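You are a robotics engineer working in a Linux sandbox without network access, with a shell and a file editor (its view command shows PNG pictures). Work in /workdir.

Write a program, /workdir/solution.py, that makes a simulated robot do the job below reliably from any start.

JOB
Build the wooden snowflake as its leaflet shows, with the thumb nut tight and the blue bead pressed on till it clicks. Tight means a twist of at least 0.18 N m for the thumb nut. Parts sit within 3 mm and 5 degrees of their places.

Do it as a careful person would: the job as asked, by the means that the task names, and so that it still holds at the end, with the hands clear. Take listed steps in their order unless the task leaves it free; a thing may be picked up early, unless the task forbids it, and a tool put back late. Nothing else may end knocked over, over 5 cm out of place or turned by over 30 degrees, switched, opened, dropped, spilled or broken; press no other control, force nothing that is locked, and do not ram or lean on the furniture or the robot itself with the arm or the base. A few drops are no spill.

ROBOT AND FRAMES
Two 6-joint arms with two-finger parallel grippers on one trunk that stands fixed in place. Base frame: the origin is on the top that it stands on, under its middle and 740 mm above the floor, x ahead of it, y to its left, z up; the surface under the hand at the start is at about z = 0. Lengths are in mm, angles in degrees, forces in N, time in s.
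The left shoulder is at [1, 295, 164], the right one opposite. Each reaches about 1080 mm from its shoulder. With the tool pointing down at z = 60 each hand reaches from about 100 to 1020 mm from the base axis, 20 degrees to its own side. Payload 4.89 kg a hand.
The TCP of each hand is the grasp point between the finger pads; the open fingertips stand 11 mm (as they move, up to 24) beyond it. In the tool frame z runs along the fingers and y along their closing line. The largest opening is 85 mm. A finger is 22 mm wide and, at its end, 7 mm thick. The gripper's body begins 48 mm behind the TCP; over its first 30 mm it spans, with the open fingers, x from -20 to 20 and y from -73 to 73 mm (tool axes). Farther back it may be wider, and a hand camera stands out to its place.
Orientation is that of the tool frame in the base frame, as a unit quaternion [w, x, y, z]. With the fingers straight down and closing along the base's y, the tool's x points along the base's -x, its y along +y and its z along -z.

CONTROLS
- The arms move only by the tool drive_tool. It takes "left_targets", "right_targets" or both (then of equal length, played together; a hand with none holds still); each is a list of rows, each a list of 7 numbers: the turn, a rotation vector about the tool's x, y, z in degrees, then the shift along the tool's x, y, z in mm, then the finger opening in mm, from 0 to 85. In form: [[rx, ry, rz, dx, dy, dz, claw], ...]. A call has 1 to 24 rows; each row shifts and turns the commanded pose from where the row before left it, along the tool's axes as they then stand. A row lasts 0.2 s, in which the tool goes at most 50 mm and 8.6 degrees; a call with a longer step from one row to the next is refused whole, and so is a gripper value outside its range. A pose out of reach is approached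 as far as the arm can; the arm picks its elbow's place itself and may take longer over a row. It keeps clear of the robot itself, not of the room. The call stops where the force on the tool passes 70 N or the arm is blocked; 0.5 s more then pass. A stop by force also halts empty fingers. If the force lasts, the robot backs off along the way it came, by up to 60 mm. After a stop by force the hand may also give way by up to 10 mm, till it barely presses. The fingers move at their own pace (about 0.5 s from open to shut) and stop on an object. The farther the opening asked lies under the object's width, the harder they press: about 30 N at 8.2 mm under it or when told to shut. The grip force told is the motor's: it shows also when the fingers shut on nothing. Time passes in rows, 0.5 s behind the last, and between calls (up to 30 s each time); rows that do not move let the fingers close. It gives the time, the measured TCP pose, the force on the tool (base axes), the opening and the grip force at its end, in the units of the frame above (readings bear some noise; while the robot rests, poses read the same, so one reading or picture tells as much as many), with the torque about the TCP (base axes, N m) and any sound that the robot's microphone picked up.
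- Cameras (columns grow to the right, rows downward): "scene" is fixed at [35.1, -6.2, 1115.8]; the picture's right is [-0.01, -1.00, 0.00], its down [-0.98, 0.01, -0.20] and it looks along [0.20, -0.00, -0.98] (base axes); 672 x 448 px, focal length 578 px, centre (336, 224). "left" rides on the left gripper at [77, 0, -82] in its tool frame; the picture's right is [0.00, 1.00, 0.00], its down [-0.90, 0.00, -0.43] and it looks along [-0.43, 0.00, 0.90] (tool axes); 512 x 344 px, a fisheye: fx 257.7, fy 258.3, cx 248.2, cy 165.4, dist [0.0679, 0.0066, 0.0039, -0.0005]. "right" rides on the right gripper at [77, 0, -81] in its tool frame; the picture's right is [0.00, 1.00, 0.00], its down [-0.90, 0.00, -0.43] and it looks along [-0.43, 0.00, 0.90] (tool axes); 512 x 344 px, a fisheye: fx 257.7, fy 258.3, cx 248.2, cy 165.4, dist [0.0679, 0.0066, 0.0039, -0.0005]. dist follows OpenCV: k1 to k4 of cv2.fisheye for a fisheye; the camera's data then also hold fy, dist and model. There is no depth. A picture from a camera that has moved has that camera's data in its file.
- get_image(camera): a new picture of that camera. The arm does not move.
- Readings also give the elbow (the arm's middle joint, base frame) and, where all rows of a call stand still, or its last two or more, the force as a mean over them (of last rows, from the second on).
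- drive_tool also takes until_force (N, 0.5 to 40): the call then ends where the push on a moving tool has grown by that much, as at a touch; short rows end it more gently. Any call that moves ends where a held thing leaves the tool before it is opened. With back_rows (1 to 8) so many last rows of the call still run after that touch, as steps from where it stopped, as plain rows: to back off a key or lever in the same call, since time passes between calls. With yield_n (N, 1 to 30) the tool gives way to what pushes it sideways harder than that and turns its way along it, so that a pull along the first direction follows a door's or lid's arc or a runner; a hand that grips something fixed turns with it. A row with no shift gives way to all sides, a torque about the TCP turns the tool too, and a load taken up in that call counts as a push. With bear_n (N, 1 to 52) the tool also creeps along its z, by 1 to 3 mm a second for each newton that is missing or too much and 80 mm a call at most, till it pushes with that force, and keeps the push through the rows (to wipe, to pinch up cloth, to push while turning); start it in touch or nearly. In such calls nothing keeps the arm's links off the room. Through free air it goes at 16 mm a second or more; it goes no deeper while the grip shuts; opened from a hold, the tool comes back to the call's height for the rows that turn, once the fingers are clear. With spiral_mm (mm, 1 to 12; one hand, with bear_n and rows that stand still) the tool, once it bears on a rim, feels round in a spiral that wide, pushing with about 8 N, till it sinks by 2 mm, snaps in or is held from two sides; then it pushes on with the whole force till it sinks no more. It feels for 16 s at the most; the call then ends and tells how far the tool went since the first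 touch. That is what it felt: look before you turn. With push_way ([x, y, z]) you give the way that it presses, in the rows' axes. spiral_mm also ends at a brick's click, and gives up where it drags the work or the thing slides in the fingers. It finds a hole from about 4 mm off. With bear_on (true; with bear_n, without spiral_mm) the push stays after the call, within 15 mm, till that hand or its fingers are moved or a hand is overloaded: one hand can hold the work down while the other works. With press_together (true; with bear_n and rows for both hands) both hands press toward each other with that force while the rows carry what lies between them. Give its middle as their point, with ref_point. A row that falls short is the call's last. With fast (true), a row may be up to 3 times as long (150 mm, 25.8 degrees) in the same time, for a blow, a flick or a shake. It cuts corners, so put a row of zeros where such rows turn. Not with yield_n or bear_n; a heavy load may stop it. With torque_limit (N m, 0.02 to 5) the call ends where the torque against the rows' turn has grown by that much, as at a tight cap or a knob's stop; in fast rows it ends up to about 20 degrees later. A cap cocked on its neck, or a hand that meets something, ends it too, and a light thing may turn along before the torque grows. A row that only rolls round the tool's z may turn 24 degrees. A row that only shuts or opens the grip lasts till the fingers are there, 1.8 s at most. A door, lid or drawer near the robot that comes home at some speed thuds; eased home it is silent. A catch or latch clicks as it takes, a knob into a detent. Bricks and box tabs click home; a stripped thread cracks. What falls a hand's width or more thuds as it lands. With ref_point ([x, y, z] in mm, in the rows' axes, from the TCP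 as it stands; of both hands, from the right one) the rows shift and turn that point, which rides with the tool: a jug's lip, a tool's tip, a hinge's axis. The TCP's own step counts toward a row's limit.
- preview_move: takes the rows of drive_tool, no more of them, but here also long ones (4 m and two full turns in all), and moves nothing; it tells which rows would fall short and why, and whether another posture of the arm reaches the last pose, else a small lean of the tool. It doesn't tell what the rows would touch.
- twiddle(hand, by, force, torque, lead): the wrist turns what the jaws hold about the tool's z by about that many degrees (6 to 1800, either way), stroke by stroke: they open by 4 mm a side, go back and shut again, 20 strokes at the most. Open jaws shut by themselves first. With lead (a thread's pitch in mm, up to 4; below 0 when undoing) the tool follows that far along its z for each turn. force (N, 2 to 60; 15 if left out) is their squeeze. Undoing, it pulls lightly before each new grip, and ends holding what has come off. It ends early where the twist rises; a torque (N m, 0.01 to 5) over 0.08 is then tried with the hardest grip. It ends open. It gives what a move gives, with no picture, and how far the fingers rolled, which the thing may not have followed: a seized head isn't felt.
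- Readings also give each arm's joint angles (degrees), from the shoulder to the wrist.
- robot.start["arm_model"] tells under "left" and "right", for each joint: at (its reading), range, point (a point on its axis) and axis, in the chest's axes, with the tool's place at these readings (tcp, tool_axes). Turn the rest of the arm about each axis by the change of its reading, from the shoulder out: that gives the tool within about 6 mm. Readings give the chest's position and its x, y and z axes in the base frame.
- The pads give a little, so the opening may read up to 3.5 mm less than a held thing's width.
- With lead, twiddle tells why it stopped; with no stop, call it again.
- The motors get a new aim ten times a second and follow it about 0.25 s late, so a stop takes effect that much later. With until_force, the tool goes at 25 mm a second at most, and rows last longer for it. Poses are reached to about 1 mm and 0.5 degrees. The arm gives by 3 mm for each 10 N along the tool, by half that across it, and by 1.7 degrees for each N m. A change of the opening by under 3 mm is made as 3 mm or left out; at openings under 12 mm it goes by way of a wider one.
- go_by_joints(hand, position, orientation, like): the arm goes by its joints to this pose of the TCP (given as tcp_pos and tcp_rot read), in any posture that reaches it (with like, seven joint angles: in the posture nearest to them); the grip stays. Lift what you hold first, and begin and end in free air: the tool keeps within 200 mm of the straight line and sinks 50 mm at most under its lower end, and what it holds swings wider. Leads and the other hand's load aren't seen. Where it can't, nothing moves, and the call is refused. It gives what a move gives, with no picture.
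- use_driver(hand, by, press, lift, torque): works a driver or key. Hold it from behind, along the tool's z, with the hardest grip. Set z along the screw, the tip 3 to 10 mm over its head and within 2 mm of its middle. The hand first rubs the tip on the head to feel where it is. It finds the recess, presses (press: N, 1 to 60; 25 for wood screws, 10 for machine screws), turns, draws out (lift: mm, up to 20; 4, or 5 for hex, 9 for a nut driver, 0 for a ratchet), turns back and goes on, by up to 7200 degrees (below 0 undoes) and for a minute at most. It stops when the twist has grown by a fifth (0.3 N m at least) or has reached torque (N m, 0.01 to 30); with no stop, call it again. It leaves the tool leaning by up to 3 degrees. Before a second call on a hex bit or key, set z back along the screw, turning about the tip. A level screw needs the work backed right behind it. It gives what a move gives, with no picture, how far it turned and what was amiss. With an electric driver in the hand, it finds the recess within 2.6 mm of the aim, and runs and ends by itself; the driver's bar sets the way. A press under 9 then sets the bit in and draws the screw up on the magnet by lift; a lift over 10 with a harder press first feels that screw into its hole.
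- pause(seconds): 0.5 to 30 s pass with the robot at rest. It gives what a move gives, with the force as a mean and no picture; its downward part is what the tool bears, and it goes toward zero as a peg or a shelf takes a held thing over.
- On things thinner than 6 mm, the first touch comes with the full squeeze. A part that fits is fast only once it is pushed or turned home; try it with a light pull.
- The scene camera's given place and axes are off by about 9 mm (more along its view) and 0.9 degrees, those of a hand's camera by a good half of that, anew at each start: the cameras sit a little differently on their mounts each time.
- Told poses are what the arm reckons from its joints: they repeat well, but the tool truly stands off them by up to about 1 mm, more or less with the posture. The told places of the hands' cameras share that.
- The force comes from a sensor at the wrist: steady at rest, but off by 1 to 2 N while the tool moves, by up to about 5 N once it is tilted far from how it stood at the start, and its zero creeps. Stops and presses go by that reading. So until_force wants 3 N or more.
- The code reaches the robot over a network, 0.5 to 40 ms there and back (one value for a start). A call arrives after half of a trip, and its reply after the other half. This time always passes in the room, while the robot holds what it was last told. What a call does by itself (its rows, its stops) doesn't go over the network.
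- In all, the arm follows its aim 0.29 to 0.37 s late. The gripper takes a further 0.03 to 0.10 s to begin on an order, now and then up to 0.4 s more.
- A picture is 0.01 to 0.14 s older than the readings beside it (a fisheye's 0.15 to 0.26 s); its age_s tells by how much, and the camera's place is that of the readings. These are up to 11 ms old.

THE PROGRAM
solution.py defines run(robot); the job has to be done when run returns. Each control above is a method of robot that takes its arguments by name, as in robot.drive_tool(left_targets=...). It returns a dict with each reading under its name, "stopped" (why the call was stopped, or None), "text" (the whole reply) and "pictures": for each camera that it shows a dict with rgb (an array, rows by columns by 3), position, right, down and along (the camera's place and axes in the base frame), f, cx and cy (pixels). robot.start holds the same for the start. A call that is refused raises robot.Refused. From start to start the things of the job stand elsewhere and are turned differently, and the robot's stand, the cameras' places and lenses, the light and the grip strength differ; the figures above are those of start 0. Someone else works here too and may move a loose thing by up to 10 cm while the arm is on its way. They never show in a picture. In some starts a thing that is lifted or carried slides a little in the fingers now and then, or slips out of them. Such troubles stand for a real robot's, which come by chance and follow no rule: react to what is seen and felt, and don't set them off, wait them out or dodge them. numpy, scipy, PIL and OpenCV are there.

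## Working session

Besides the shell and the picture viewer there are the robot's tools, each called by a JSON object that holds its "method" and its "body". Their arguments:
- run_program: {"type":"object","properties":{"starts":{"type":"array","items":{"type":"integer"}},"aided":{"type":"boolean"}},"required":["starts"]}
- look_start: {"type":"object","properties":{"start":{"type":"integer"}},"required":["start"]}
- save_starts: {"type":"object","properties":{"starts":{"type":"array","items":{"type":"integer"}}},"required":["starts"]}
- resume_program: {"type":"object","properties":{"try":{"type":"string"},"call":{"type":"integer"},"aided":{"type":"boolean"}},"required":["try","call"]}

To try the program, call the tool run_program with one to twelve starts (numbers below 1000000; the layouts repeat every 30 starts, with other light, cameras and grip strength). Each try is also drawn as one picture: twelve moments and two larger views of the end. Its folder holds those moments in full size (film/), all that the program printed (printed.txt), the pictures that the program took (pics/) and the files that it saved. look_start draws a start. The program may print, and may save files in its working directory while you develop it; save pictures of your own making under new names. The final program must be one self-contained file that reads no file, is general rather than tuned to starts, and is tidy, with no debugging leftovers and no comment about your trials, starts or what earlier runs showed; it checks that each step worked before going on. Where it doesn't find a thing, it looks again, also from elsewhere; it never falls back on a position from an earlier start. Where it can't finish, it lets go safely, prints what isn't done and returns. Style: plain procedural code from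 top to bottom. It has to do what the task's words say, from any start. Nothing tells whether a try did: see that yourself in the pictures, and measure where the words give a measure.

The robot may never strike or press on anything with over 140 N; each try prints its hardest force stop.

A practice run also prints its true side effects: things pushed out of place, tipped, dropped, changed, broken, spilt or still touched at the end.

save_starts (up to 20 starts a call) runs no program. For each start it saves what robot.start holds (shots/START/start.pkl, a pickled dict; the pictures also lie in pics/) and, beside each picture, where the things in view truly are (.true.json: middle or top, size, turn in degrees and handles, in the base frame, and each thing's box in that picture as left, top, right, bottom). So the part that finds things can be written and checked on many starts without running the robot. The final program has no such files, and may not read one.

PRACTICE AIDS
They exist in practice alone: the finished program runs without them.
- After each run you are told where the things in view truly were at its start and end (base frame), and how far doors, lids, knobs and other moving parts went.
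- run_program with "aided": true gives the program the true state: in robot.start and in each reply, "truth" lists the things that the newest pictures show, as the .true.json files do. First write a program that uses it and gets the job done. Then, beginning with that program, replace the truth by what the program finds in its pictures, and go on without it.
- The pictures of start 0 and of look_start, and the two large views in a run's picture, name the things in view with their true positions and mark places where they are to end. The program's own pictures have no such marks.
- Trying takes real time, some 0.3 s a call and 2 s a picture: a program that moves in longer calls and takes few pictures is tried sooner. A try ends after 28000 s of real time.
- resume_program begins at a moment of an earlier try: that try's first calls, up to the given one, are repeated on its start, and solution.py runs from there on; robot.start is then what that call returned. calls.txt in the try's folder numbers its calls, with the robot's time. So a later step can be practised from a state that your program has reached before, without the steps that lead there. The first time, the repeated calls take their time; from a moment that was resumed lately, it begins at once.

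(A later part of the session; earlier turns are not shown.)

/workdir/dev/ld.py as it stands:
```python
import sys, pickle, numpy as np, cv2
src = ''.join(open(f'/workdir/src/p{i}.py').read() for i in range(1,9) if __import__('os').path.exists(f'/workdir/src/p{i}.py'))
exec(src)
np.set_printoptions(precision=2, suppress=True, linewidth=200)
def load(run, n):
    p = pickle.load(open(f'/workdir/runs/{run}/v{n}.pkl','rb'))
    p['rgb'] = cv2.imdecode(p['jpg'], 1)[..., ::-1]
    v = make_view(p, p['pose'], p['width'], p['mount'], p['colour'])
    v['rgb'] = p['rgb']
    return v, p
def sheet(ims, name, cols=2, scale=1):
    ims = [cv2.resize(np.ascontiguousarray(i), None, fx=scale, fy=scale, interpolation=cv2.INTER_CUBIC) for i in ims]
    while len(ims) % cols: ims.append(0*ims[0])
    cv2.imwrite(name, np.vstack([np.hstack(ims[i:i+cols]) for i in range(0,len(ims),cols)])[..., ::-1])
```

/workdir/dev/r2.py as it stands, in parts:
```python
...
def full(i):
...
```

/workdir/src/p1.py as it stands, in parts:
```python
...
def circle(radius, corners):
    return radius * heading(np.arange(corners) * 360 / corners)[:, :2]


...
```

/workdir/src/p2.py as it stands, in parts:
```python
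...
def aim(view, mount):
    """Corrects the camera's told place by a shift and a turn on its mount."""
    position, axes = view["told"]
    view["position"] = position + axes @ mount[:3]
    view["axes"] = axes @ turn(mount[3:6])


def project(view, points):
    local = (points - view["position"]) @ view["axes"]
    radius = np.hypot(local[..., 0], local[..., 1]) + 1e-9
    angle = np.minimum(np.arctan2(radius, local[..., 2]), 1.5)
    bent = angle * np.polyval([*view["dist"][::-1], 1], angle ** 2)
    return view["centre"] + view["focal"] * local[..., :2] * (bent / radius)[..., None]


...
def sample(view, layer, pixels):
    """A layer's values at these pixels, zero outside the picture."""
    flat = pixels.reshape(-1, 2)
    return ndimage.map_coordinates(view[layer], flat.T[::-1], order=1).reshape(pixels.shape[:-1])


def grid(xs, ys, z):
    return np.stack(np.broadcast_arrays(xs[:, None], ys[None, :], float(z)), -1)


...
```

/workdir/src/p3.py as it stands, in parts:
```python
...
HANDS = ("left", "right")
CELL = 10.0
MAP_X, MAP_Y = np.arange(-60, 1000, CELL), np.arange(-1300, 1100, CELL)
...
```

View /workdir/pics/a.png

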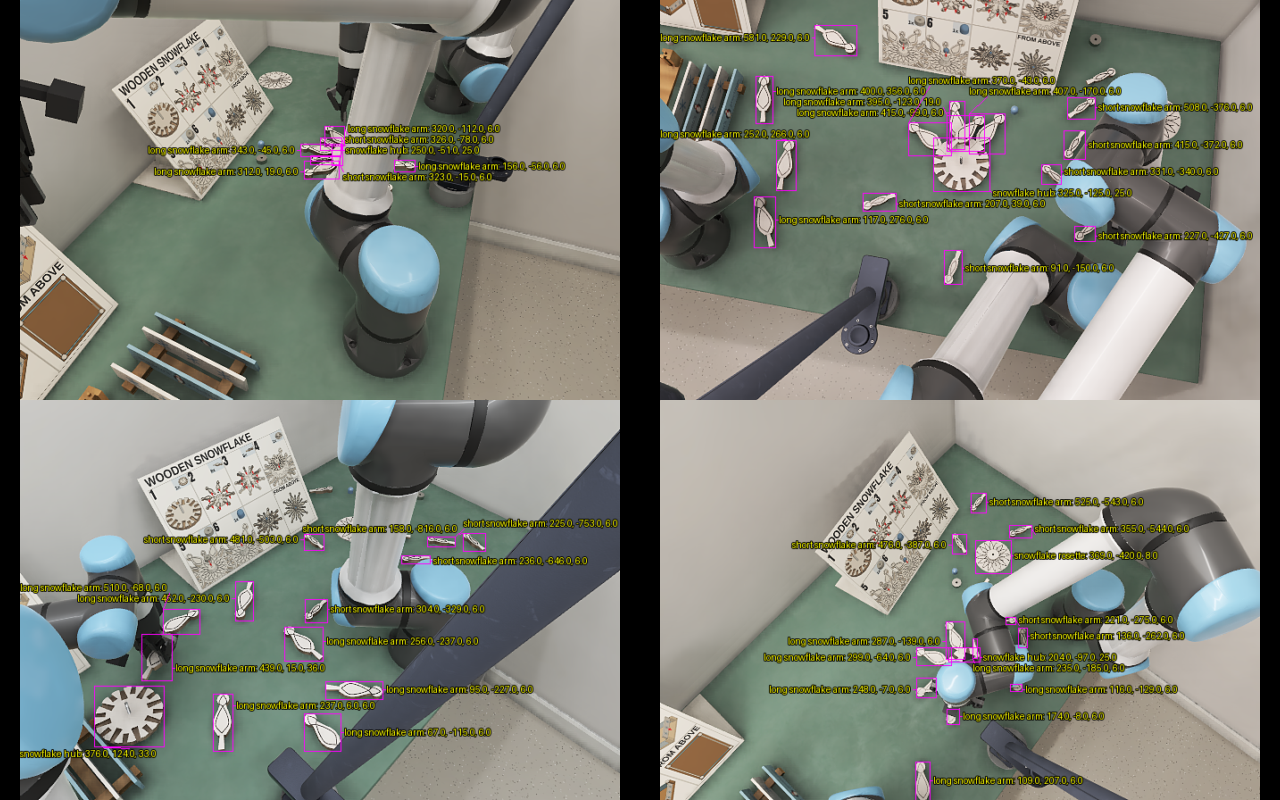

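```bash
cd /workdir && grep -v " fit " runs/019_start12/log.txt | cut -c1-230 | awk '/site/{print} /^\[(2[7-9]|3[0-7])[0-9]\]/{print}' | head -40; echo; grep -v " fit " runs/019_start9/log.txt | cut -c1-200 | grep -B4 -A3 "left the tool";  grep -v " fit " runs/019_start8/log.txt | cut -c1-200 | grep -B3 -A3 "left the tool";  grep -v " fit " runs/019_start4/log.txt | cut -c1-200 | grep -B1 -A1 "left the tool"; grep -v " fit " runs/019_start10/log.txt | cut -c1-250 | grep -B3 -A3 "stopped in"|head -20
```

```text
[84] site [248.9  -87.43   1.26] [248.9  -87.43   1.26] {'back': np.float64(745.0), 'right': np.float64(-685.0), 'leaflets': [(np.float64(515.0), np.float64(-1305.0), np.float64(-655.0)), (np.float64(535.0), np.float64(-315.0), np
[270]   lineup 0.9 [ 0.33 -0.12] 0.52
[276] SEATED left 14
[280] obs 34 left [538. 229. 184.] seen l list bchlllnssssssss
[286] took left long [585.43 196.01 326.1 ] cost 0 w 35.6 30.0 [-5.32  0.04 25.1 ]
[286] plan left 3 [[579.0, 200.0, 55.0], [494.0, 137.0, 55.0], [251.0, -207.0, 55.0]]
[288]   drive left [435.3  52.3  54.8] [ 0.5  0.1 -0.1] ['stopped in row 6 (left hand): the held thing left the tool; the commanded pose is now the measured one']
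[288] !! fit_arm: the left hand was stopped on its way
[293] obs 35 left [365. 172. 282.] seen ls list bchlllnssssssss
[296] obs 36 left [475. 183. 186.] seen l list bchlllnssssssss
[303] took left long [523.73 150.76 328.18] cost 0 w 35.6 30.0 [-5.55  0.09 24.7 ]
[307] !! fit_arm: the hub is not where it was
[314] put [460.  -80.  289.8]
[323] hub 38 [204.23 -96.98 -25.88]
[323] obs 38 right [ 220. -189.  309.] seen lnb list bchlllnssssssss
[329] obs 39 right [356. 278. 197.] seen l list bchlllnssssssss
[337] took right long [404.29 323.37  44.49] cost 0 w 35.6 29.4 [-6.2  -0.05 24.4 ]
[337] plan right 3 [[397.0, 319.0, 53.0], [223.0, -179.0, 54.0], [153.0, -203.0, 54.0]]
[345] hub 40 [204.08 -96.85 -25.88]
[345] obs 40 right [ 195. -125.  144.] seen s list bchllnssssssss
[347]   lineup 0.8 [0.15 0.15] 0.15
[353] SEATED right 12
[356] obs 42 right [442. -16. 195.] seen l list bchllnssssssss
[363] took right long [459.46 -80.51 289.95] cost 0 w 35.6 30.1 [-6.17  0.02 25.4 ]
[370] hub 43 [204.29 -97.06 -25.89]
[370] obs 43 right [192. -69. 146.] seen  list bchlnssssssss
[371]   lineup 0.0 [0.41 0.1 ] 0.14
[377] SEATED right 6
[377] !! fit_arm: no long arm can be reached
[377] !! fit_arm: no long arm can be reached
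[377] !! fit_arm: no long arm can be reached
[377] !! fit_arm: no long arm can be reached
[377] !! fit_arm: no long arm can be reached
[377] !! fit_arm: no long arm can be reached
[377] !! fit_arm: no long arm can be reached
[377] !! fit_arm: no long arm can be reached
[377] !! fit_arm: no long arm can be reached
[377] !! fit_arm: no long arm can be reached
[377] !! fit_arm: no long arm can be reached
[377] !! fit_arm: no long arm can be reached

[281]   lineup 0.9 [-0.35  0.13] -0.1
[286] SEATED right 14
[289] obs 40 right [442. 121. 182.] seen l list bchlllllnssssssss
[298] took right long [460.75  74.06 294.27] cost 0 w 35.6 36.0 [-5.84 -0.08 24.4 ]
[300]   drive right [ 375.1 -186.9   54.2] [ 0.2  0.8 -0.8] ['stopped in row 7 (right hand): the held thing left the tool; the commanded pose is now the measured one']
[300] !! fit_arm: the right hand was stopped on its way
[305] obs 41 right [ 256. -242.  376.] seen ssssb list bchllllnssssssss
[310] obs 42 right [ 505. -163.  230.] seen sssb list bchllllnssssssss
[417] SEATED right 8
[420] obs 44 right [375. 247. 120.] seen l list bchlnssssssss
[427] took right long [209.39 277.43 348.56] cost 160 w 24.9 24.0 [53.48 -0.18 28.  ]
[428]   drive right [360.  180.   57.8] [ 0.4  0.8 -0.8] ['stopped in row 3 (right hand): the held thing left the tool; the commanded pose is now the measured one']
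[428] !! fit_arm: the right hand was stopped on its way
[434] obs 45 right [344. 109. 399.] seen lssnb list bchlnssssssss
[447] obs 46 left [261. 249. 177.] seen l list bchlnssssssss
[159] obs 19 left [429. 107. 185.] seen hs list bchllllllllnssssssss
[166]   drive left [408.8  58.   82.7] [-0.6 -0.3  0. ] ['stopped in row 3 (left hand): the held thing left the tool; the commanded pose is now the measured one']
[166] !! fit_arm: the hub part slipped out
--
[634] obs 71 right [ 521. -410.  181.] seen s list bchns
[640]   drive right [ 541.1 -377.4   58.2] [-0.8 -0.1 -1.2] ['stopped in row 2 (right hand): the held thing left the tool; the commanded pose is now the measured one']
[640] !! fit_arm: the short part slipped out
[110] !! fit_arm: the left hand was stopped on its way
[113] obs 18 left [ 482. -414.  188.] seen hls list bchllllllllnssssssss
[121] took left hub [ 425.85 -397.29   31.05] cost 0 w 5.7 34.5 [-0.44  0.24 52.3 ]
[127]   drive left [374.6 125.2  66.7] [-0.3  0.5 -0.3] ["stopped in row 9 (left hand): the force on the tool changed by as much as was asked; the commanded pose now lies on the row's line, as far along as the tool got"]
[129] put [375.   125.    31.05]
[134] obs 19 left [553. -15. 188.] seen ll list bchllllllllnssssssss
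[144] took left long [573.21 -70.47 296.05] cost 0 w 35.6 36.1 [-5.37  0.04 24.7 ]
```

View /workdir/runs/019_start12/film.png

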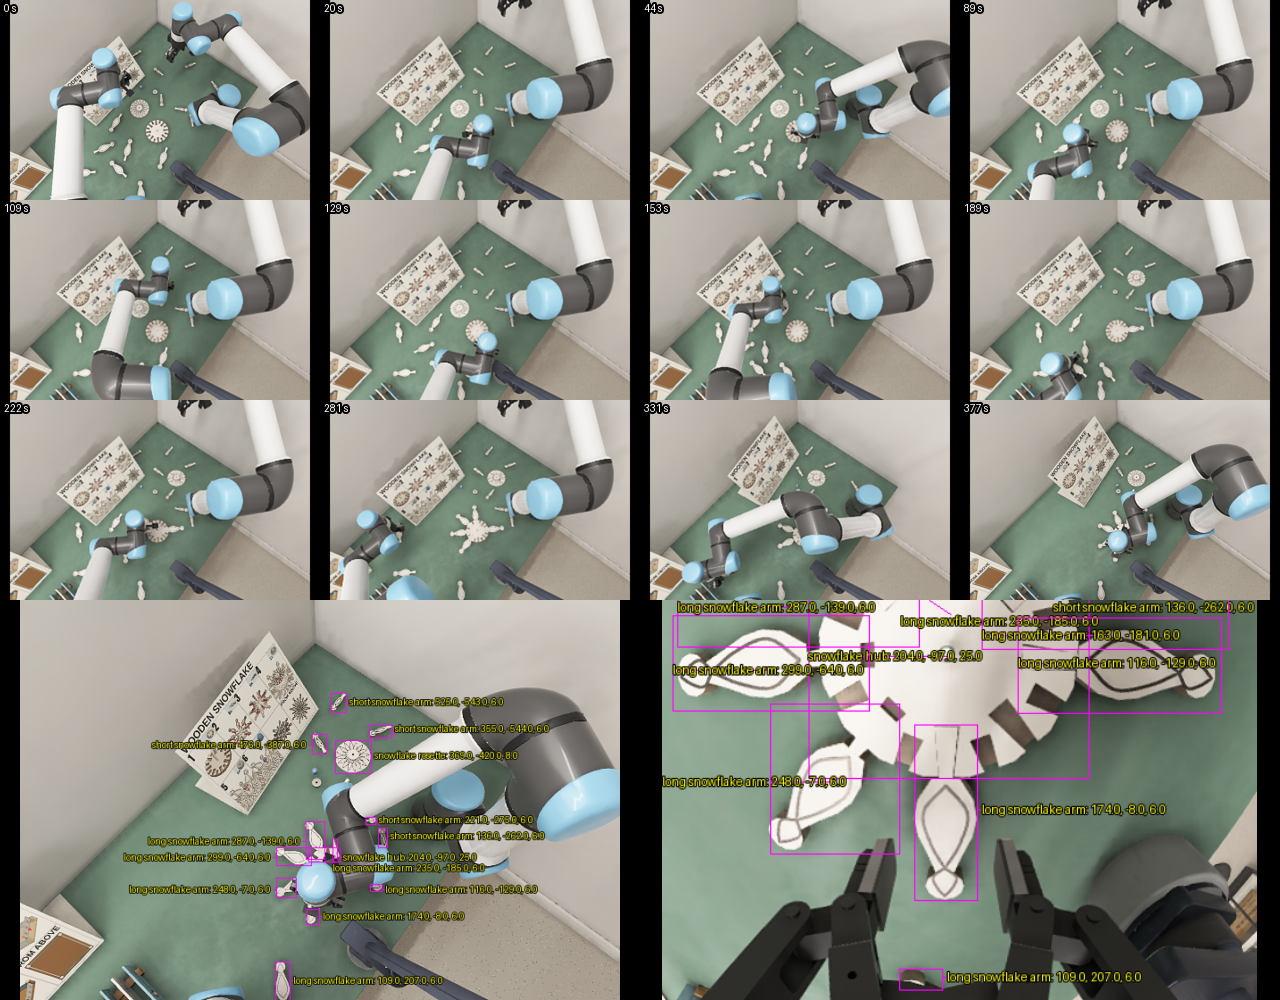

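```bash
cd /workdir && cat > dev/t11.py <<'E'
exec(open('/workdir/dev/ld.py').read())
import glob,zlib
def st(run,t):
    f=[f for f in sorted(glob.glob(f'/workdir/runs/{run}/s0*.pkz')) if float(f[-11:-4])<=t][-1]
    return pickle.loads(zlib.decompress(open(f,'rb').read()))
def ortho(run,ns,mount,xs,ys):
    G=grid(xs,ys,0); best=np.full(G.shape[:2],-1e9); out=np.zeros((*G.shape[:2],3),np.uint8)
    for n in ns:
        v,p=load(run,n); hand=min(mount,key=lambda h: abs(p['colour'][0]-mount[h][1][0])); aim(v,mount[hand][0])
        px=project(v,G).astype(np.float32); d=np.linalg.norm(G-v['position'],axis=-1)
        sc=np.where(sample(v,'clear',px)>.99,sample(v,'mat',px)*1000*(d<800)-d,-1e9)
        im=cv2.remap(np.ascontiguousarray(v['rgb']),px[...,0],px[...,1],cv2.INTER_LINEAR)
        out[sc>best]=im[sc>best]; best=np.maximum(best,sc)
    return out
if __name__=='__main__':
  ims=[]
  for run,t,N in (('019_start7',270,30),('019_start12',280,33)):
    s=st(run,t); xs,ys=np.arange(0,900,2.),np.arange(-800,700,2.)
    o=ortho(run,range(1,N),{h:(s['mount'][h],s['colour'][h]) for h in HANDS},xs,ys)
    for f,a,b in s['room']['leaflets']: cv2.rectangle(o,(int((a+800)/2),int(f/2)),(int((b+800)/2),int(s['room']['back']/2)),(255,0,0),1)
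    m=ndimage.map_coordinates(s['mat'].astype(float),np.meshgrid((xs-MAP_X[0])/CELL,(ys-MAP_Y[0])/CELL,indexing='ij'),order=0)
    ims+= [o[::-1,::-1],np.dstack([m*255]*3).astype(np.uint8)[::-1,::-1]]
  sheet(ims,'/workdir/pics/a.png',2,1)
E
python dev/t11.py
```

```text
(no output)
```

View /workdir/pics/a.png

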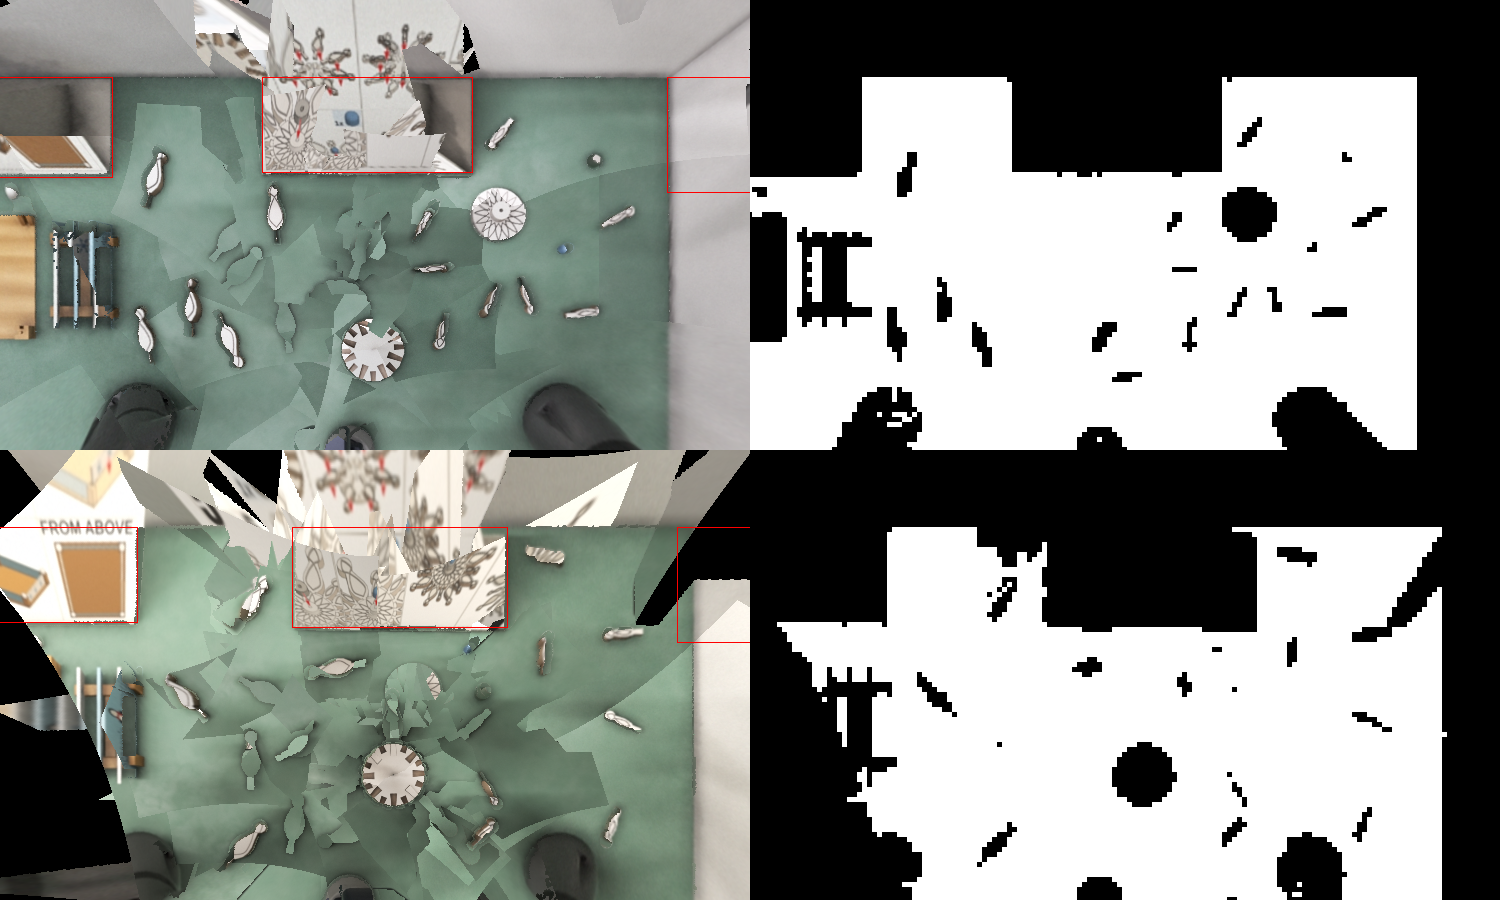

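```bash
cd /workdir && cat > dev/t12.py <<'E'
__name__='x'; exec(open('/workdir/dev/t11.py').read())
ims=[]
for run,t,ns in (('019_start7',600,(76,13,14,15,16,17)),('019_start12',280,(34,36,35))):
    s=st(run,t)
    for n in ns:
        v,p=load(run,n); hand=min(HANDS,key=lambda h: abs(p['colour'][0]-s['colour'][h][0])); aim(v,s['mount'][hand]); im=v['rgb'].copy()
        f,a,b=s['room']['leaflets'][1]
        for lean,col in ((30,(255,0,0)),(20,(0,0,255))):
          for y in (a,b):
            for z in range(0,281,20):
                cv2.circle(im,tuple(project(v,np.array([f+z*np.tan(np.radians(lean)),y,z])).round().astype(int)),2,col,-1)
        cv2.putText(im,str(n),(4,16),0,0.5,(255,0,0),1); ims.append(im)
sheet(ims,'/workdir/pics/a.png',3,1)
E
python dev/t12.py
```

```text
(no output)
```

View /workdir/pics/a.png

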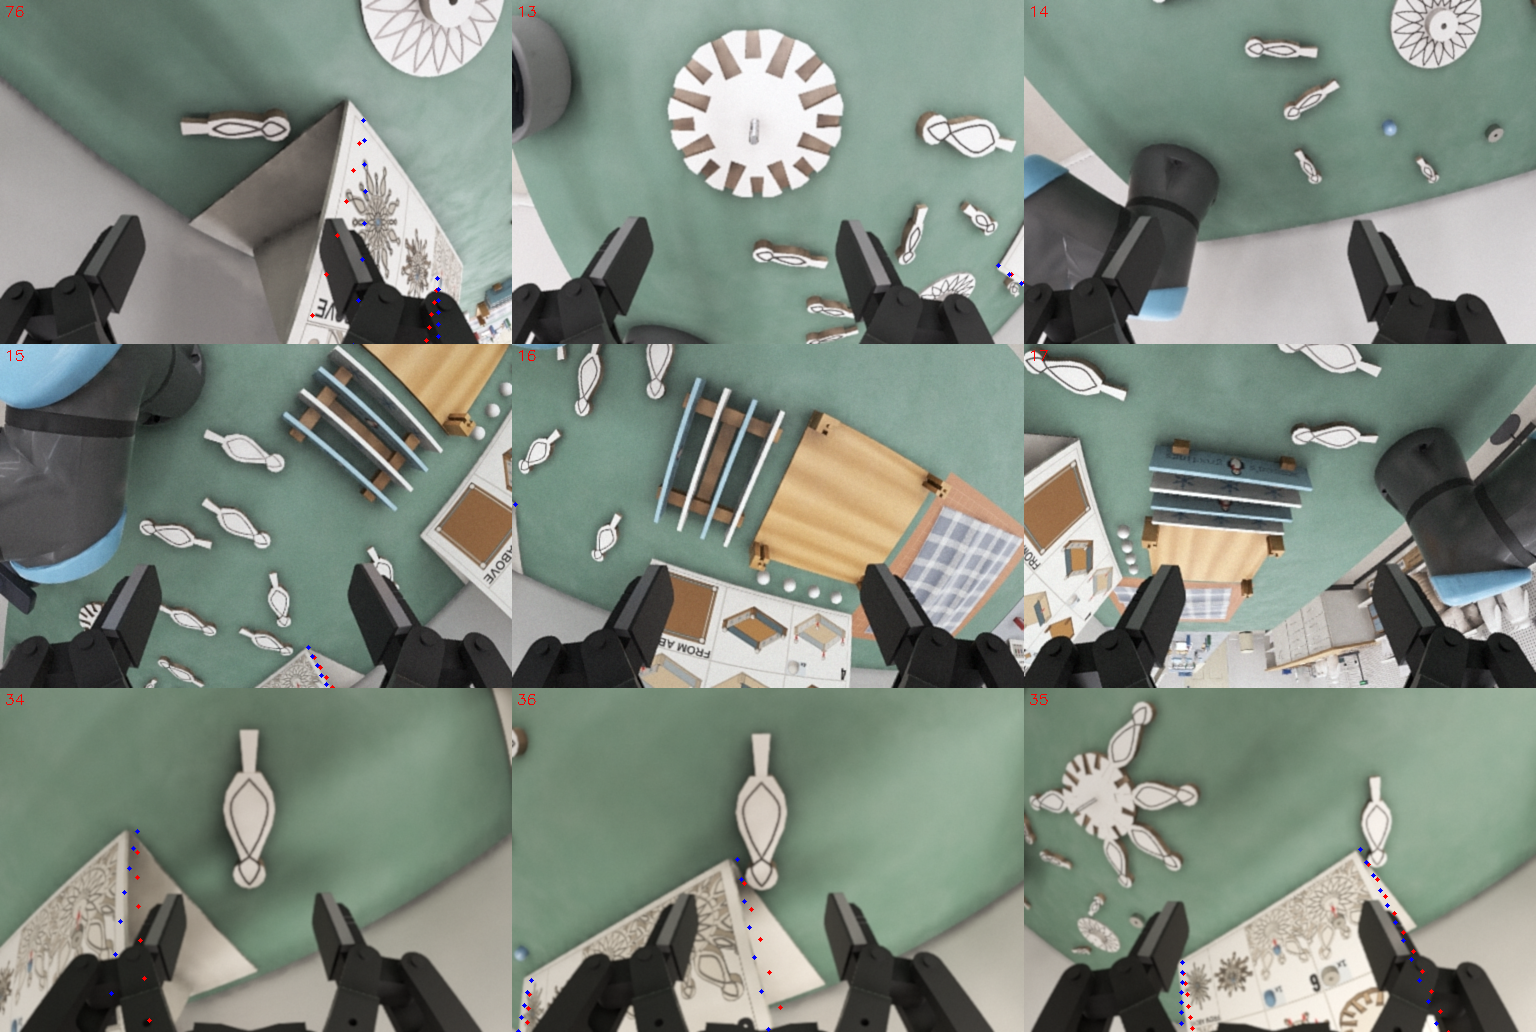

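```bash
cd /workdir && wc -l src/*.py && cat src/p1.py src/p2.py
```

```text
  177 src/p1.py
  230 src/p2.py
  167 src/p3.py
  366 src/p4.py
  116 src/p5.py
  322 src/p6.py
  242 src/p7.py
   39 src/p8.py
 1659 total
"""Builds the wooden snowflake: long arms, short arms, cover, thumb nut, bead.

Lengths are in mm and angles in degrees. A thing on the table is a dict with
its "kind" and its "pose" (x, y, yaw); an arm's yaw points from tenon to head.
A hand's pose is a pair of the TCP's position and the tool's axes (columns).
"""
import itertools
import re

import cv2
import numpy as np
from scipy import ndimage
from scipy.optimize import least_squares
from scipy.sparse.csgraph import dijkstra
from scipy.spatial.transform import Rotation


# ---------------------------------------------------------------- geometry

UP = np.array([0.0, 0.0, 1.0])


def unit(v):
    return v / np.linalg.norm(v, axis=-1, keepdims=True)


def wrap(angle, period=360.0):
    return (angle + period / 2) % period - period / 2


def heading(angle):
    a = np.radians(angle)
    return np.stack([np.cos(a), np.sin(a), 0 * a], -1)


def bearing(v):
    return np.degrees(np.arctan2(v[..., 1], v[..., 0]))


def turn(vector):
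    """Rotation matrix of a rotation vector."""
    flat = np.radians(vector).reshape(-1, 3)
    return Rotation.from_rotvec(flat).as_matrix().reshape(*np.shape(vector), 3)


def turn_between(a, b):
    """The rotation vector, in a's own axes, that takes the axes a to b."""
    return np.degrees(Rotation.from_matrix(np.swapaxes(a, -1, -2) @ b).as_rotvec())


def point(xy, z=0.0):
    return np.asarray(xy, float)[..., :2] @ np.eye(2, 3) + z * UP


def apart(a, b):
    return np.linalg.norm(point(a) - point(b), axis=-1)


def laid(points, pose):
    """Points of a part's own plane, with the part at this pose."""
    return np.asarray(points)[..., :2] @ turn(pose[2] * UP)[:2, :2].T + pose[:2]


def circle(radius, corners):
    return radius * heading(np.arange(corners) * 360 / corners)[:, :2]


def arm_outline(flank, head_at, head_radius):
    head = [head_at, 0] + head_radius * heading(np.arange(-120, 121, 30))[:, :2]
    flank = np.array(flank)
    return np.vstack([flank * [1, -1], head, flank[::-1]])


def hub_outline():
    sectors = []
    for k in range(16):
        depth, inner, mouth = (43.58, 5.47, 4.11) if k % 2 else (34.57, 6.28, 4.13)
        corners = [(62.03, -mouth), (depth, -inner), (depth, inner), (62.03, mouth), (62.04, 12.34)]
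        sectors.append(laid(corners, (0, 0, 22.5 * k)))
    return np.vstack(sectors)


# ---------------------------------------------------------------- the kit

OUTLINE = {
    "hub": hub_outline(),
    "long": arm_outline([(-58.67, 5.79), (-30.82, 3.61), (-30.82, 7.49), (-17.84, 15.44), (-5.8, 17.73),
                         (6.13, 15.99), (20, 10.53), (33.96, 5.9)], 46.15, 12.52),
    "short": arm_outline([(-37.34, 4.97), (-18.27, 3.59), (-18.27, 5.28), (-7.55, 7.43), (0.52, 7.83),
                          (10.75, 6.41), (18.93, 4.88)], 27.52, 9.83),
    "cover": circle(54.9, 36),
    "nut": circle(13.8, 24),
    "bead": circle(9, 16),
    "hole": circle(3.3, 16)[::-1],
}
DISCS = {    # each part as discs along its axis: place and radius
    "hub": [(0, 63.3)],
    "long": [(-53, 7), (-43, 5.5), (-32, 7), (-19, 15), (-6, 18), (8, 16), (22, 10), (33, 7), (46, 12.6)],
    "short": [(-32, 6), (-22, 5.5), (-12, 7), (0, 8), (12, 6.5), (27.5, 10)],
    "cover": [(0, 55)],
    "nut": [(0, 14)],
    "bead": [(0, 9)],
}
BEAD_SKIN = np.vstack([np.c_[circle(radius, 24), np.full(24, z)]
                       for radius, z in [(8.8, 0), *(9 * heading(np.arange(0, 90, 12))[:, :2] + [0, 9])]])
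FACE = {"hub": 12, "long": 12, "short": 12, "cover": 4, "nut": 12, "bead": 9, "flake": 12}    # outline's height
COUNT = {"hub": 1, "long": 8, "short": 8, "cover": 1, "nut": 1, "bead": 1}
SYMMETRY = {"hub": 45, "long": 360, "short": 360, "cover": 0, "nut": 0, "bead": 0, "hole": 0, "flake": 45}
SEAT = {"long": 93.7, "short": 81.4}    # from the stud to the middle of a fitted arm
PLAY = 0.8    # an arm goes in this far out of its seat, to clear the pocket's end
FLAKE_RADIUS, STUD_TOP, BOSS_TOP = 153, 50.0, 28.0


def pocket_kind(pocket):
    return "short" if pocket % 2 else "long"


def pocket_pose(hub, pocket, out=0.0):
    """Where the arm of this pocket lies, or would lie if drawn out by so much."""
    yaw = hub[..., 2] + 22.5 * pocket
    return point(hub) + (SEAT[pocket_kind(pocket)] + out) * heading(yaw) + yaw[..., None] * UP


def contour(corners, step=1.5, trim=1.0):
    """Points along an outline, clear of its corners, and the outward normals there."""
    points, normals = [], []
    for a, b in zip(corners, np.roll(corners, -1, 0)):
        length = np.linalg.norm(b - a)
        count = int((length - 2 * trim) / step) + 1
        shares = np.linspace(trim, length - trim, count) / length if count > 1 else [0.5]
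        points += [[*(a + s * (b - a)), 0] for s in shares]
        normals += [[(b - a)[1] / length, (a - b)[0] / length, 0]] * len(shares)
    return np.array(points), np.array(normals)


def outside_hub(kind):
    """Which points of an arm's contour stand clear of the hub once the arm is fitted."""
    return CONTOUR[kind][0][:, 0] > 65 - SEAT[kind]


def flake_contour():
    """The contour of all sixteen arms in the hub's frame, and the pocket that each point belongs to."""
    points, normals, pockets = [], [], []
    for pocket in range(16):
        kind, spin = pocket_kind(pocket), turn(22.5 * pocket * UP)
        along, outward = (a[outside_hub(kind)][::2] for a in CONTOUR[kind])
        points += list((along + [SEAT[kind] + PLAY, 0, 0]) @ spin.T)
        normals += list(outward @ spin.T)
        pockets += [pocket] * len(along)
    return (np.array(points), np.array(normals)), np.array(pockets)


CONTOUR = {kind: contour(corners) for kind, corners in OUTLINE.items()}
CONTOUR["flake"], POCKET_OF = flake_contour()


def discs(kind, pose):
    """The part's footprint at one pose or at many: x, y and radius of each disc."""
    pose = np.asarray(pose, float)[..., None, :]
    along, radius = np.array(DISCS[kind], float).T
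    middles = pose[..., :2] + along[:, None] * heading(pose[..., 2])[..., :2]
    return np.concatenate([middles, 0 * middles[..., :1] + radius[:, None]], -1)


def gap(a, b):
    """The least free distance between two sets of discs or balls, or between many such sets."""
    p, q = a[..., :-1], b[..., :-1]
    squares = (p * p).sum(-1)[..., :, None] + (q * q).sum(-1)[..., None, :] - 2 * p @ np.swapaxes(q, -1, -2)
    between = np.sqrt(np.abs(squares)) - a[..., :, None, -1] - b[..., None, :, -1]
    return between.min((-1, -2), initial=1e3)


def fingertip(width):
    """How far the fingertips stand beyond the TCP at this opening."""
    return np.sqrt(57.5 ** 2 - (width / 2 - 5.5) ** 2) - 33


# ---------------------------------------------------------------- pictures

def colour_measures(rgb):
    """How green and how blue each pixel is, whatever its brightness."""
    log = np.log(cv2.GaussianBlur(rgb.astype(np.float32), (0, 0), 1.0) + 6)
    return log[..., 1] - (log[..., 0] + log[..., 2]) / 2, log[..., 2] - log[..., 0]


def mat_colour(rgb):
    """The mat's two colour measures as this camera renders them."""
    green, blue = colour_measures(rgb)
    mat = (green > 0.09) & (rgb[..., 1] > 50)
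    return np.median(green[mat]), np.median(blue[mat])


def aim(view, mount):
    """Corrects the camera's told place by a shift and a turn on its mount."""
    position, axes = view["told"]
    view["position"] = position + axes @ mount[:3]
    view["axes"] = axes @ turn(mount[3:6])


def project(view, points):
    local = (points - view["position"]) @ view["axes"]
    radius = np.hypot(local[..., 0], local[..., 1]) + 1e-9
    angle = np.minimum(np.arctan2(radius, local[..., 2]), 1.5)
    bent = angle * np.polyval([*view["dist"][::-1], 1], angle ** 2)
    return view["centre"] + view["focal"] * local[..., :2] * (bent / radius)[..., None]


def make_view(picture, pose, width, mount, colour):
    """A hand camera's picture with its geometry and the layers that the searches use."""
    left, _, right = np.linalg.svd(np.array([picture["right"], picture["down"], picture["along"]]).T)
    view = {"told": (np.array(picture["position"], float), left @ right), "dist": np.array(picture["dist"]),
            "centre": np.array([picture["cx"], picture["cy"]]), "focal": np.array([picture["f"], picture["fy"]]),
            "pose": pose}
    aim(view, mount)

    rgb = np.asarray(picture["rgb"], np.float32)
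    clear = np.zeros(rgb.shape[:2], np.uint8)
    clear[3:-26, 3:-3] = 1
    tip = fingertip(width)
    for side, (x, y, z) in itertools.product((-1, 1), ((12, 10, (tip - 38, tip + 1)), (16, 32, (-70, tip - 27)))):
        box = np.array(list(itertools.product((-x, x), (side * (width / 2 - 0.5), side * (width / 2 + y)), z)))
        corners = project(view, pose[0] + box @ pose[1].T)
        cv2.fillConvexPoly(clear, cv2.convexHull(corners.round().astype(np.int32)), 0)

    green, blue = colour_measures(rgb)
    green, blue = green - colour[0], blue - colour[1]
    mat = (green > -0.075) & (blue > -0.17) & (blue < 0.12) & (rgb[..., 1] > 25)
    light = (rgb[..., 0] + rgb[..., 2]) / 2
    weight = cv2.erode(mat.astype(np.float32), np.ones((5, 5))) + 1e-9
    level = [cv2.GaussianBlur(layer, (0, 0), 12) + 0.01 * layer.mean() for layer in (light * weight, weight)]
    view["clear"] = clear.astype(np.float32)
    view["mat"] = mat.astype(np.float32)
    view["wood"] = np.clip((light * level[1] / level[0] - 1.05) / 0.3, 0, 1).astype(np.float32) * ~mat
    view["blue"] = np.clip(np.minimum((blue - green) / 0.3, (blue - 0.04) / 0.14), 0, 1).astype(np.float32)
    pale = np.maximum(1.3 * rgb[..., 2] - 0.3 * rgb[..., 0], 0)    # low for the parts' brown sides, as for the mat
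    view["light"] = cv2.GaussianBlur(np.log(pale + 30), (0, 0), 0.5)
    view["other"] = -green
    return view


def sample(view, layer, pixels):
    """A layer's values at these pixels, zero outside the picture."""
    flat = pixels.reshape(-1, 2)
    return ndimage.map_coordinates(view[layer], flat.T[::-1], order=1).reshape(pixels.shape[:-1])


def grid(xs, ys, z):
    return np.stack(np.broadcast_arrays(xs[:, None], ys[None, :], float(z)), -1)


# ---------------------------------------------------------------- finding and measuring parts

def stencil(outlines, yaw, cell, rim=5.0):
    """Weights that give a layer's mean inside these outlines less its mean just around them."""
    half = int((max(np.linalg.norm(o, axis=1).max() for o in outlines) + rim) / cell) + 2
    size, fine = 2 * half + 1, 3
    inside = np.zeros((size * fine, size * fine), np.uint8)
    for outline in outlines:
        corners = (laid(outline, (0, 0, yaw))[:, ::-1] / cell + half + 0.5) * fine - 0.5
        cv2.fillPoly(inside, [(corners * 16).round().astype(np.int32)], 1, shift=4)
    gap = cv2.distanceTransform(1 - inside, cv2.DIST_L2, 3) * cell / fine
    parts = [cv2.resize(m.astype(np.float32), (size, size), interpolation=cv2.INTER_AREA)
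             for m in (inside, (gap > 0.5) & (gap < rim))]
    return parts[0] / parts[0].sum() - parts[1] / parts[1].sum()


def match(view, kind, low, high, cell, outlines=None):
    """Poses between the corners low and high where the picture looks like this part, best first."""
    xs, ys = np.arange(low[0], high[0], cell), np.arange(low[1], high[1], cell)
    pixels = project(view, grid(xs, ys, FACE[kind]))
    clear = sample(view, "clear", pixels)
    if kind == "nut":
        layer = 1 - sample(view, "mat", pixels)
    elif kind == "bead":
        layer = sample(view, "blue", pixels)
    else:
        layer = cv2.morphologyEx(sample(view, "wood", pixels), cv2.MORPH_CLOSE, np.ones((2, 2)), anchor=(0, 0))
        layer = np.roll(layer, (1, 1), (0, 1))
    layer = (layer - 0.5) * clear
    best, yaws = np.full(layer.shape, -1.0), np.zeros(layer.shape)
    for yaw in np.arange(0, 360 if outlines else SYMMETRY[kind] or 1, 3 if outlines else 5):
        score = cv2.filter2D(layer, -1, stencil(outlines or [OUTLINE[kind]], yaw, cell), borderType=cv2.BORDER_CONSTANT)
        yaws[score > best] = yaw
        best = np.maximum(best, score)
    peaks = (best == ndimage.maximum_filter(best, int(20 / cell))) & (best > (0.3 if kind == "bead" else 0.45))
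    found = [(best[i, j], np.array([xs[i], ys[j], yaws[i, j]])) for i, j in zip(*np.nonzero(peaks))]
    return sorted(found, key=lambda f: -f[0])


def posed(points, pose):
    """Points of a part's face at a full pose: x, y, yaw, height, pitch, roll."""
    axes = turn(pose[2] * UP) @ turn([pose[5], pose[4], 0])
    return points @ axes.T + [pose[0], pose[1], pose[3]]


def find_edges(view, layer, points, normals, pose, reach):
    """Where the layer drops near each contour point: the pixel, the way across and whether it is usable."""
    at = project(view, posed(points, pose))
    along = project(view, posed(points + 0.2 * np.cross(UP, normals), pose)) - at
    across = unit(np.stack([-along[:, 1], along[:, 0]], -1))
    steps = np.arange(-reach - 1.5, reach + 1.51, 0.25)
    line = at[:, None] + steps[:, None] * across[:, None]
    values = sample(view, layer, line)
    drop = values[:, :-4] - values[:, 4:]
    rows = np.arange(len(points))
    peak = np.argmax(drop[:, 4:-4], 1) + 4
    around = peak[:, None] + np.arange(-4, 5)
    weight = np.clip(drop[rows[:, None], around] - drop[rows, peak][:, None] / 2, 1e-9, None)
    offset = (weight * steps[2:-2][around]).sum(1) / weight.sum(1)
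    visible = sample(view, "clear", line[:, [4, -5]]).min(1) > 0.99
    sharp = (drop[rows, peak] > (0.045 if layer == "light" else 0.02)) & (np.abs(offset) < reach - 0.1)
    return at + offset[:, None] * across, across, visible, visible & sharp


def fit_outline(view, kind, pose, height=None, slack=1e-3, keep=None, reaches=(5, 3, 2, 1.5)):
    """Fits a part's outline to the picture's edges.

    Returns the full pose, the share of the contour that is in view and the share of that which fits.
    slack is how far height, pitch and roll may stray; keep picks contour points.
    """
    layer = "other" if kind == "nut" else "light"
    points, normals = CONTOUR[kind]
    if keep is not None:
        points, normals = points[keep], normals[keep]
    first = np.array([*pose[:3], FACE[kind] if height is None else height, 0, 0, 0.25], float)
    spread = np.array([20, 20, 20 if SYMMETRY[kind] else 1e-3, slack, slack, slack / 2, 0.5])
    full = first.copy()
    for reach in reaches:
        edges, across, visible, usable = find_edges(view, layer, points, normals, full, reach)

        def misfit(q):
            return ((edges - project(view, posed(points, q))) * across).sum(1) - q[6]

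        for _ in range(4):
            error = misfit(full)
            slope = np.array([error - misfit(full + step) for step in 0.01 * np.eye(7)]).T / 0.01
            weight = usable / (1 + (error / (0.2 * reach)) ** 2) / 0.6 ** 2
            full += np.linalg.solve((slope.T * weight) @ slope + np.diag(spread ** -2.0),
                                    (slope.T * weight) @ error + (first - full) / spread ** 2)
    fitting = usable & (np.abs(misfit(full)) < 0.7)
    return full[:6], visible.mean(), fitting.sum() / max(visible.sum(), 1)


def fit_bead(view, pose, base=0.0):
    """Fits the bead's silhouette to the blue patch there; returns what fit_outline returns."""
    full = np.array([pose[0], pose[1], 0, base, 0, 0], float)
    middle = project(view, point(pose, base + 9))
    around = middle + np.vstack([circle(radius, 8) for radius in (1, 3, 5)])
    labels, count = ndimage.label(view["blue"] > max(0.3, sample(view, "blue", around).max() / 2))
    pixels = np.argwhere(labels)[:, ::-1]
    if not count:
        return full, 0.0, 0.0
    column, row = pixels[np.argmin(np.linalg.norm(pixels - middle, axis=1))]
    patch = np.argwhere(labels == labels[row, column])[:, ::-1]
    ways = heading(np.arange(0, 360, 15))[:, :2].T

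    def misfit(q):
        return (project(view, BEAD_SKIN + point(q, base)) @ ways).max(0) - (patch @ ways).max(0) - 0.3

    result = least_squares(misfit, full[:2], bounds=(full[:2] - 8, full[:2] + 8))
    full[:2] = result.x
    visible = sample(view, "clear", project(view, BEAD_SKIN + point(full, base))).mean()
    return full, visible, np.mean(np.abs(result.fun) < 1.3)


def looks_right(view, kind, pose):
    """Tells the nut by its hole and the bead by its colour from other round things."""
    def ring(layer, radius):
        return np.median(sample(view, layer, project(view, point(circle(radius, 12) + pose[:2], FACE[kind]))))

    if kind == "nut":
        return ring("light", 1.2) < ring("light", 8.5) - 0.12
    return kind != "bead" or ring("blue", 4.5) > 0.65


def lies_on_mat(view, kind, pose):
    hull = cv2.convexHull(OUTLINE[kind].astype(np.float32))[:, 0]
    points, normals = contour(hull, 5)
    pixels = project(view, posed(points + 14 * normals, [*pose, 0, 0, 0]))
    return sample(view, "mat", pixels).sum() > 0.5 * sample(view, "clear", pixels).sum()


def detect(view, kinds, taken):
    """The parts that lie flat and well in view, apart from the discs in taken."""
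    place = view["position"]
    extent = min(1.7 * place[2], 520)
    cells = grid(place[0] + np.arange(-extent, extent, 10), place[1] + np.arange(-extent, extent, 10), 0)
    near = np.linalg.norm(cells[..., :2] - place[:2], axis=-1) < extent
    cells = cells[near & (sample(view, "mat", project(view, cells)) > 0.5)]
    things = []
    for kind in kinds if len(cells) else ():
        for _, pose in match(view, kind, cells.min(0) - 10, cells.max(0) + 10, 2.0):
            if gap(discs(kind, pose), taken) < -5 or not lies_on_mat(view, kind, pose):
                continue
            distance = np.linalg.norm(point(pose) - place)
            if kind == "bead":
                full, visible, fitting = fit_bead(view, pose)
            else:
                reach = np.clip(900 / distance, 2.2, 5)
                _, visible, fitting = fit_outline(view, kind, pose, slack=3, reaches=(reach, reach, 2.5, 2, 1.5))
                full = fit_outline(view, kind, pose, reaches=(reach, reach, 2.5, 2))[0]
            if visible > 0.85 and fitting > 0.75 and looks_right(view, kind, full):
                things.append({"kind": kind, "pose": full[:3], "distance": distance, "fitting": fitting})
                taken = np.vstack([taken, discs(kind, full[:3])])
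    return things
```

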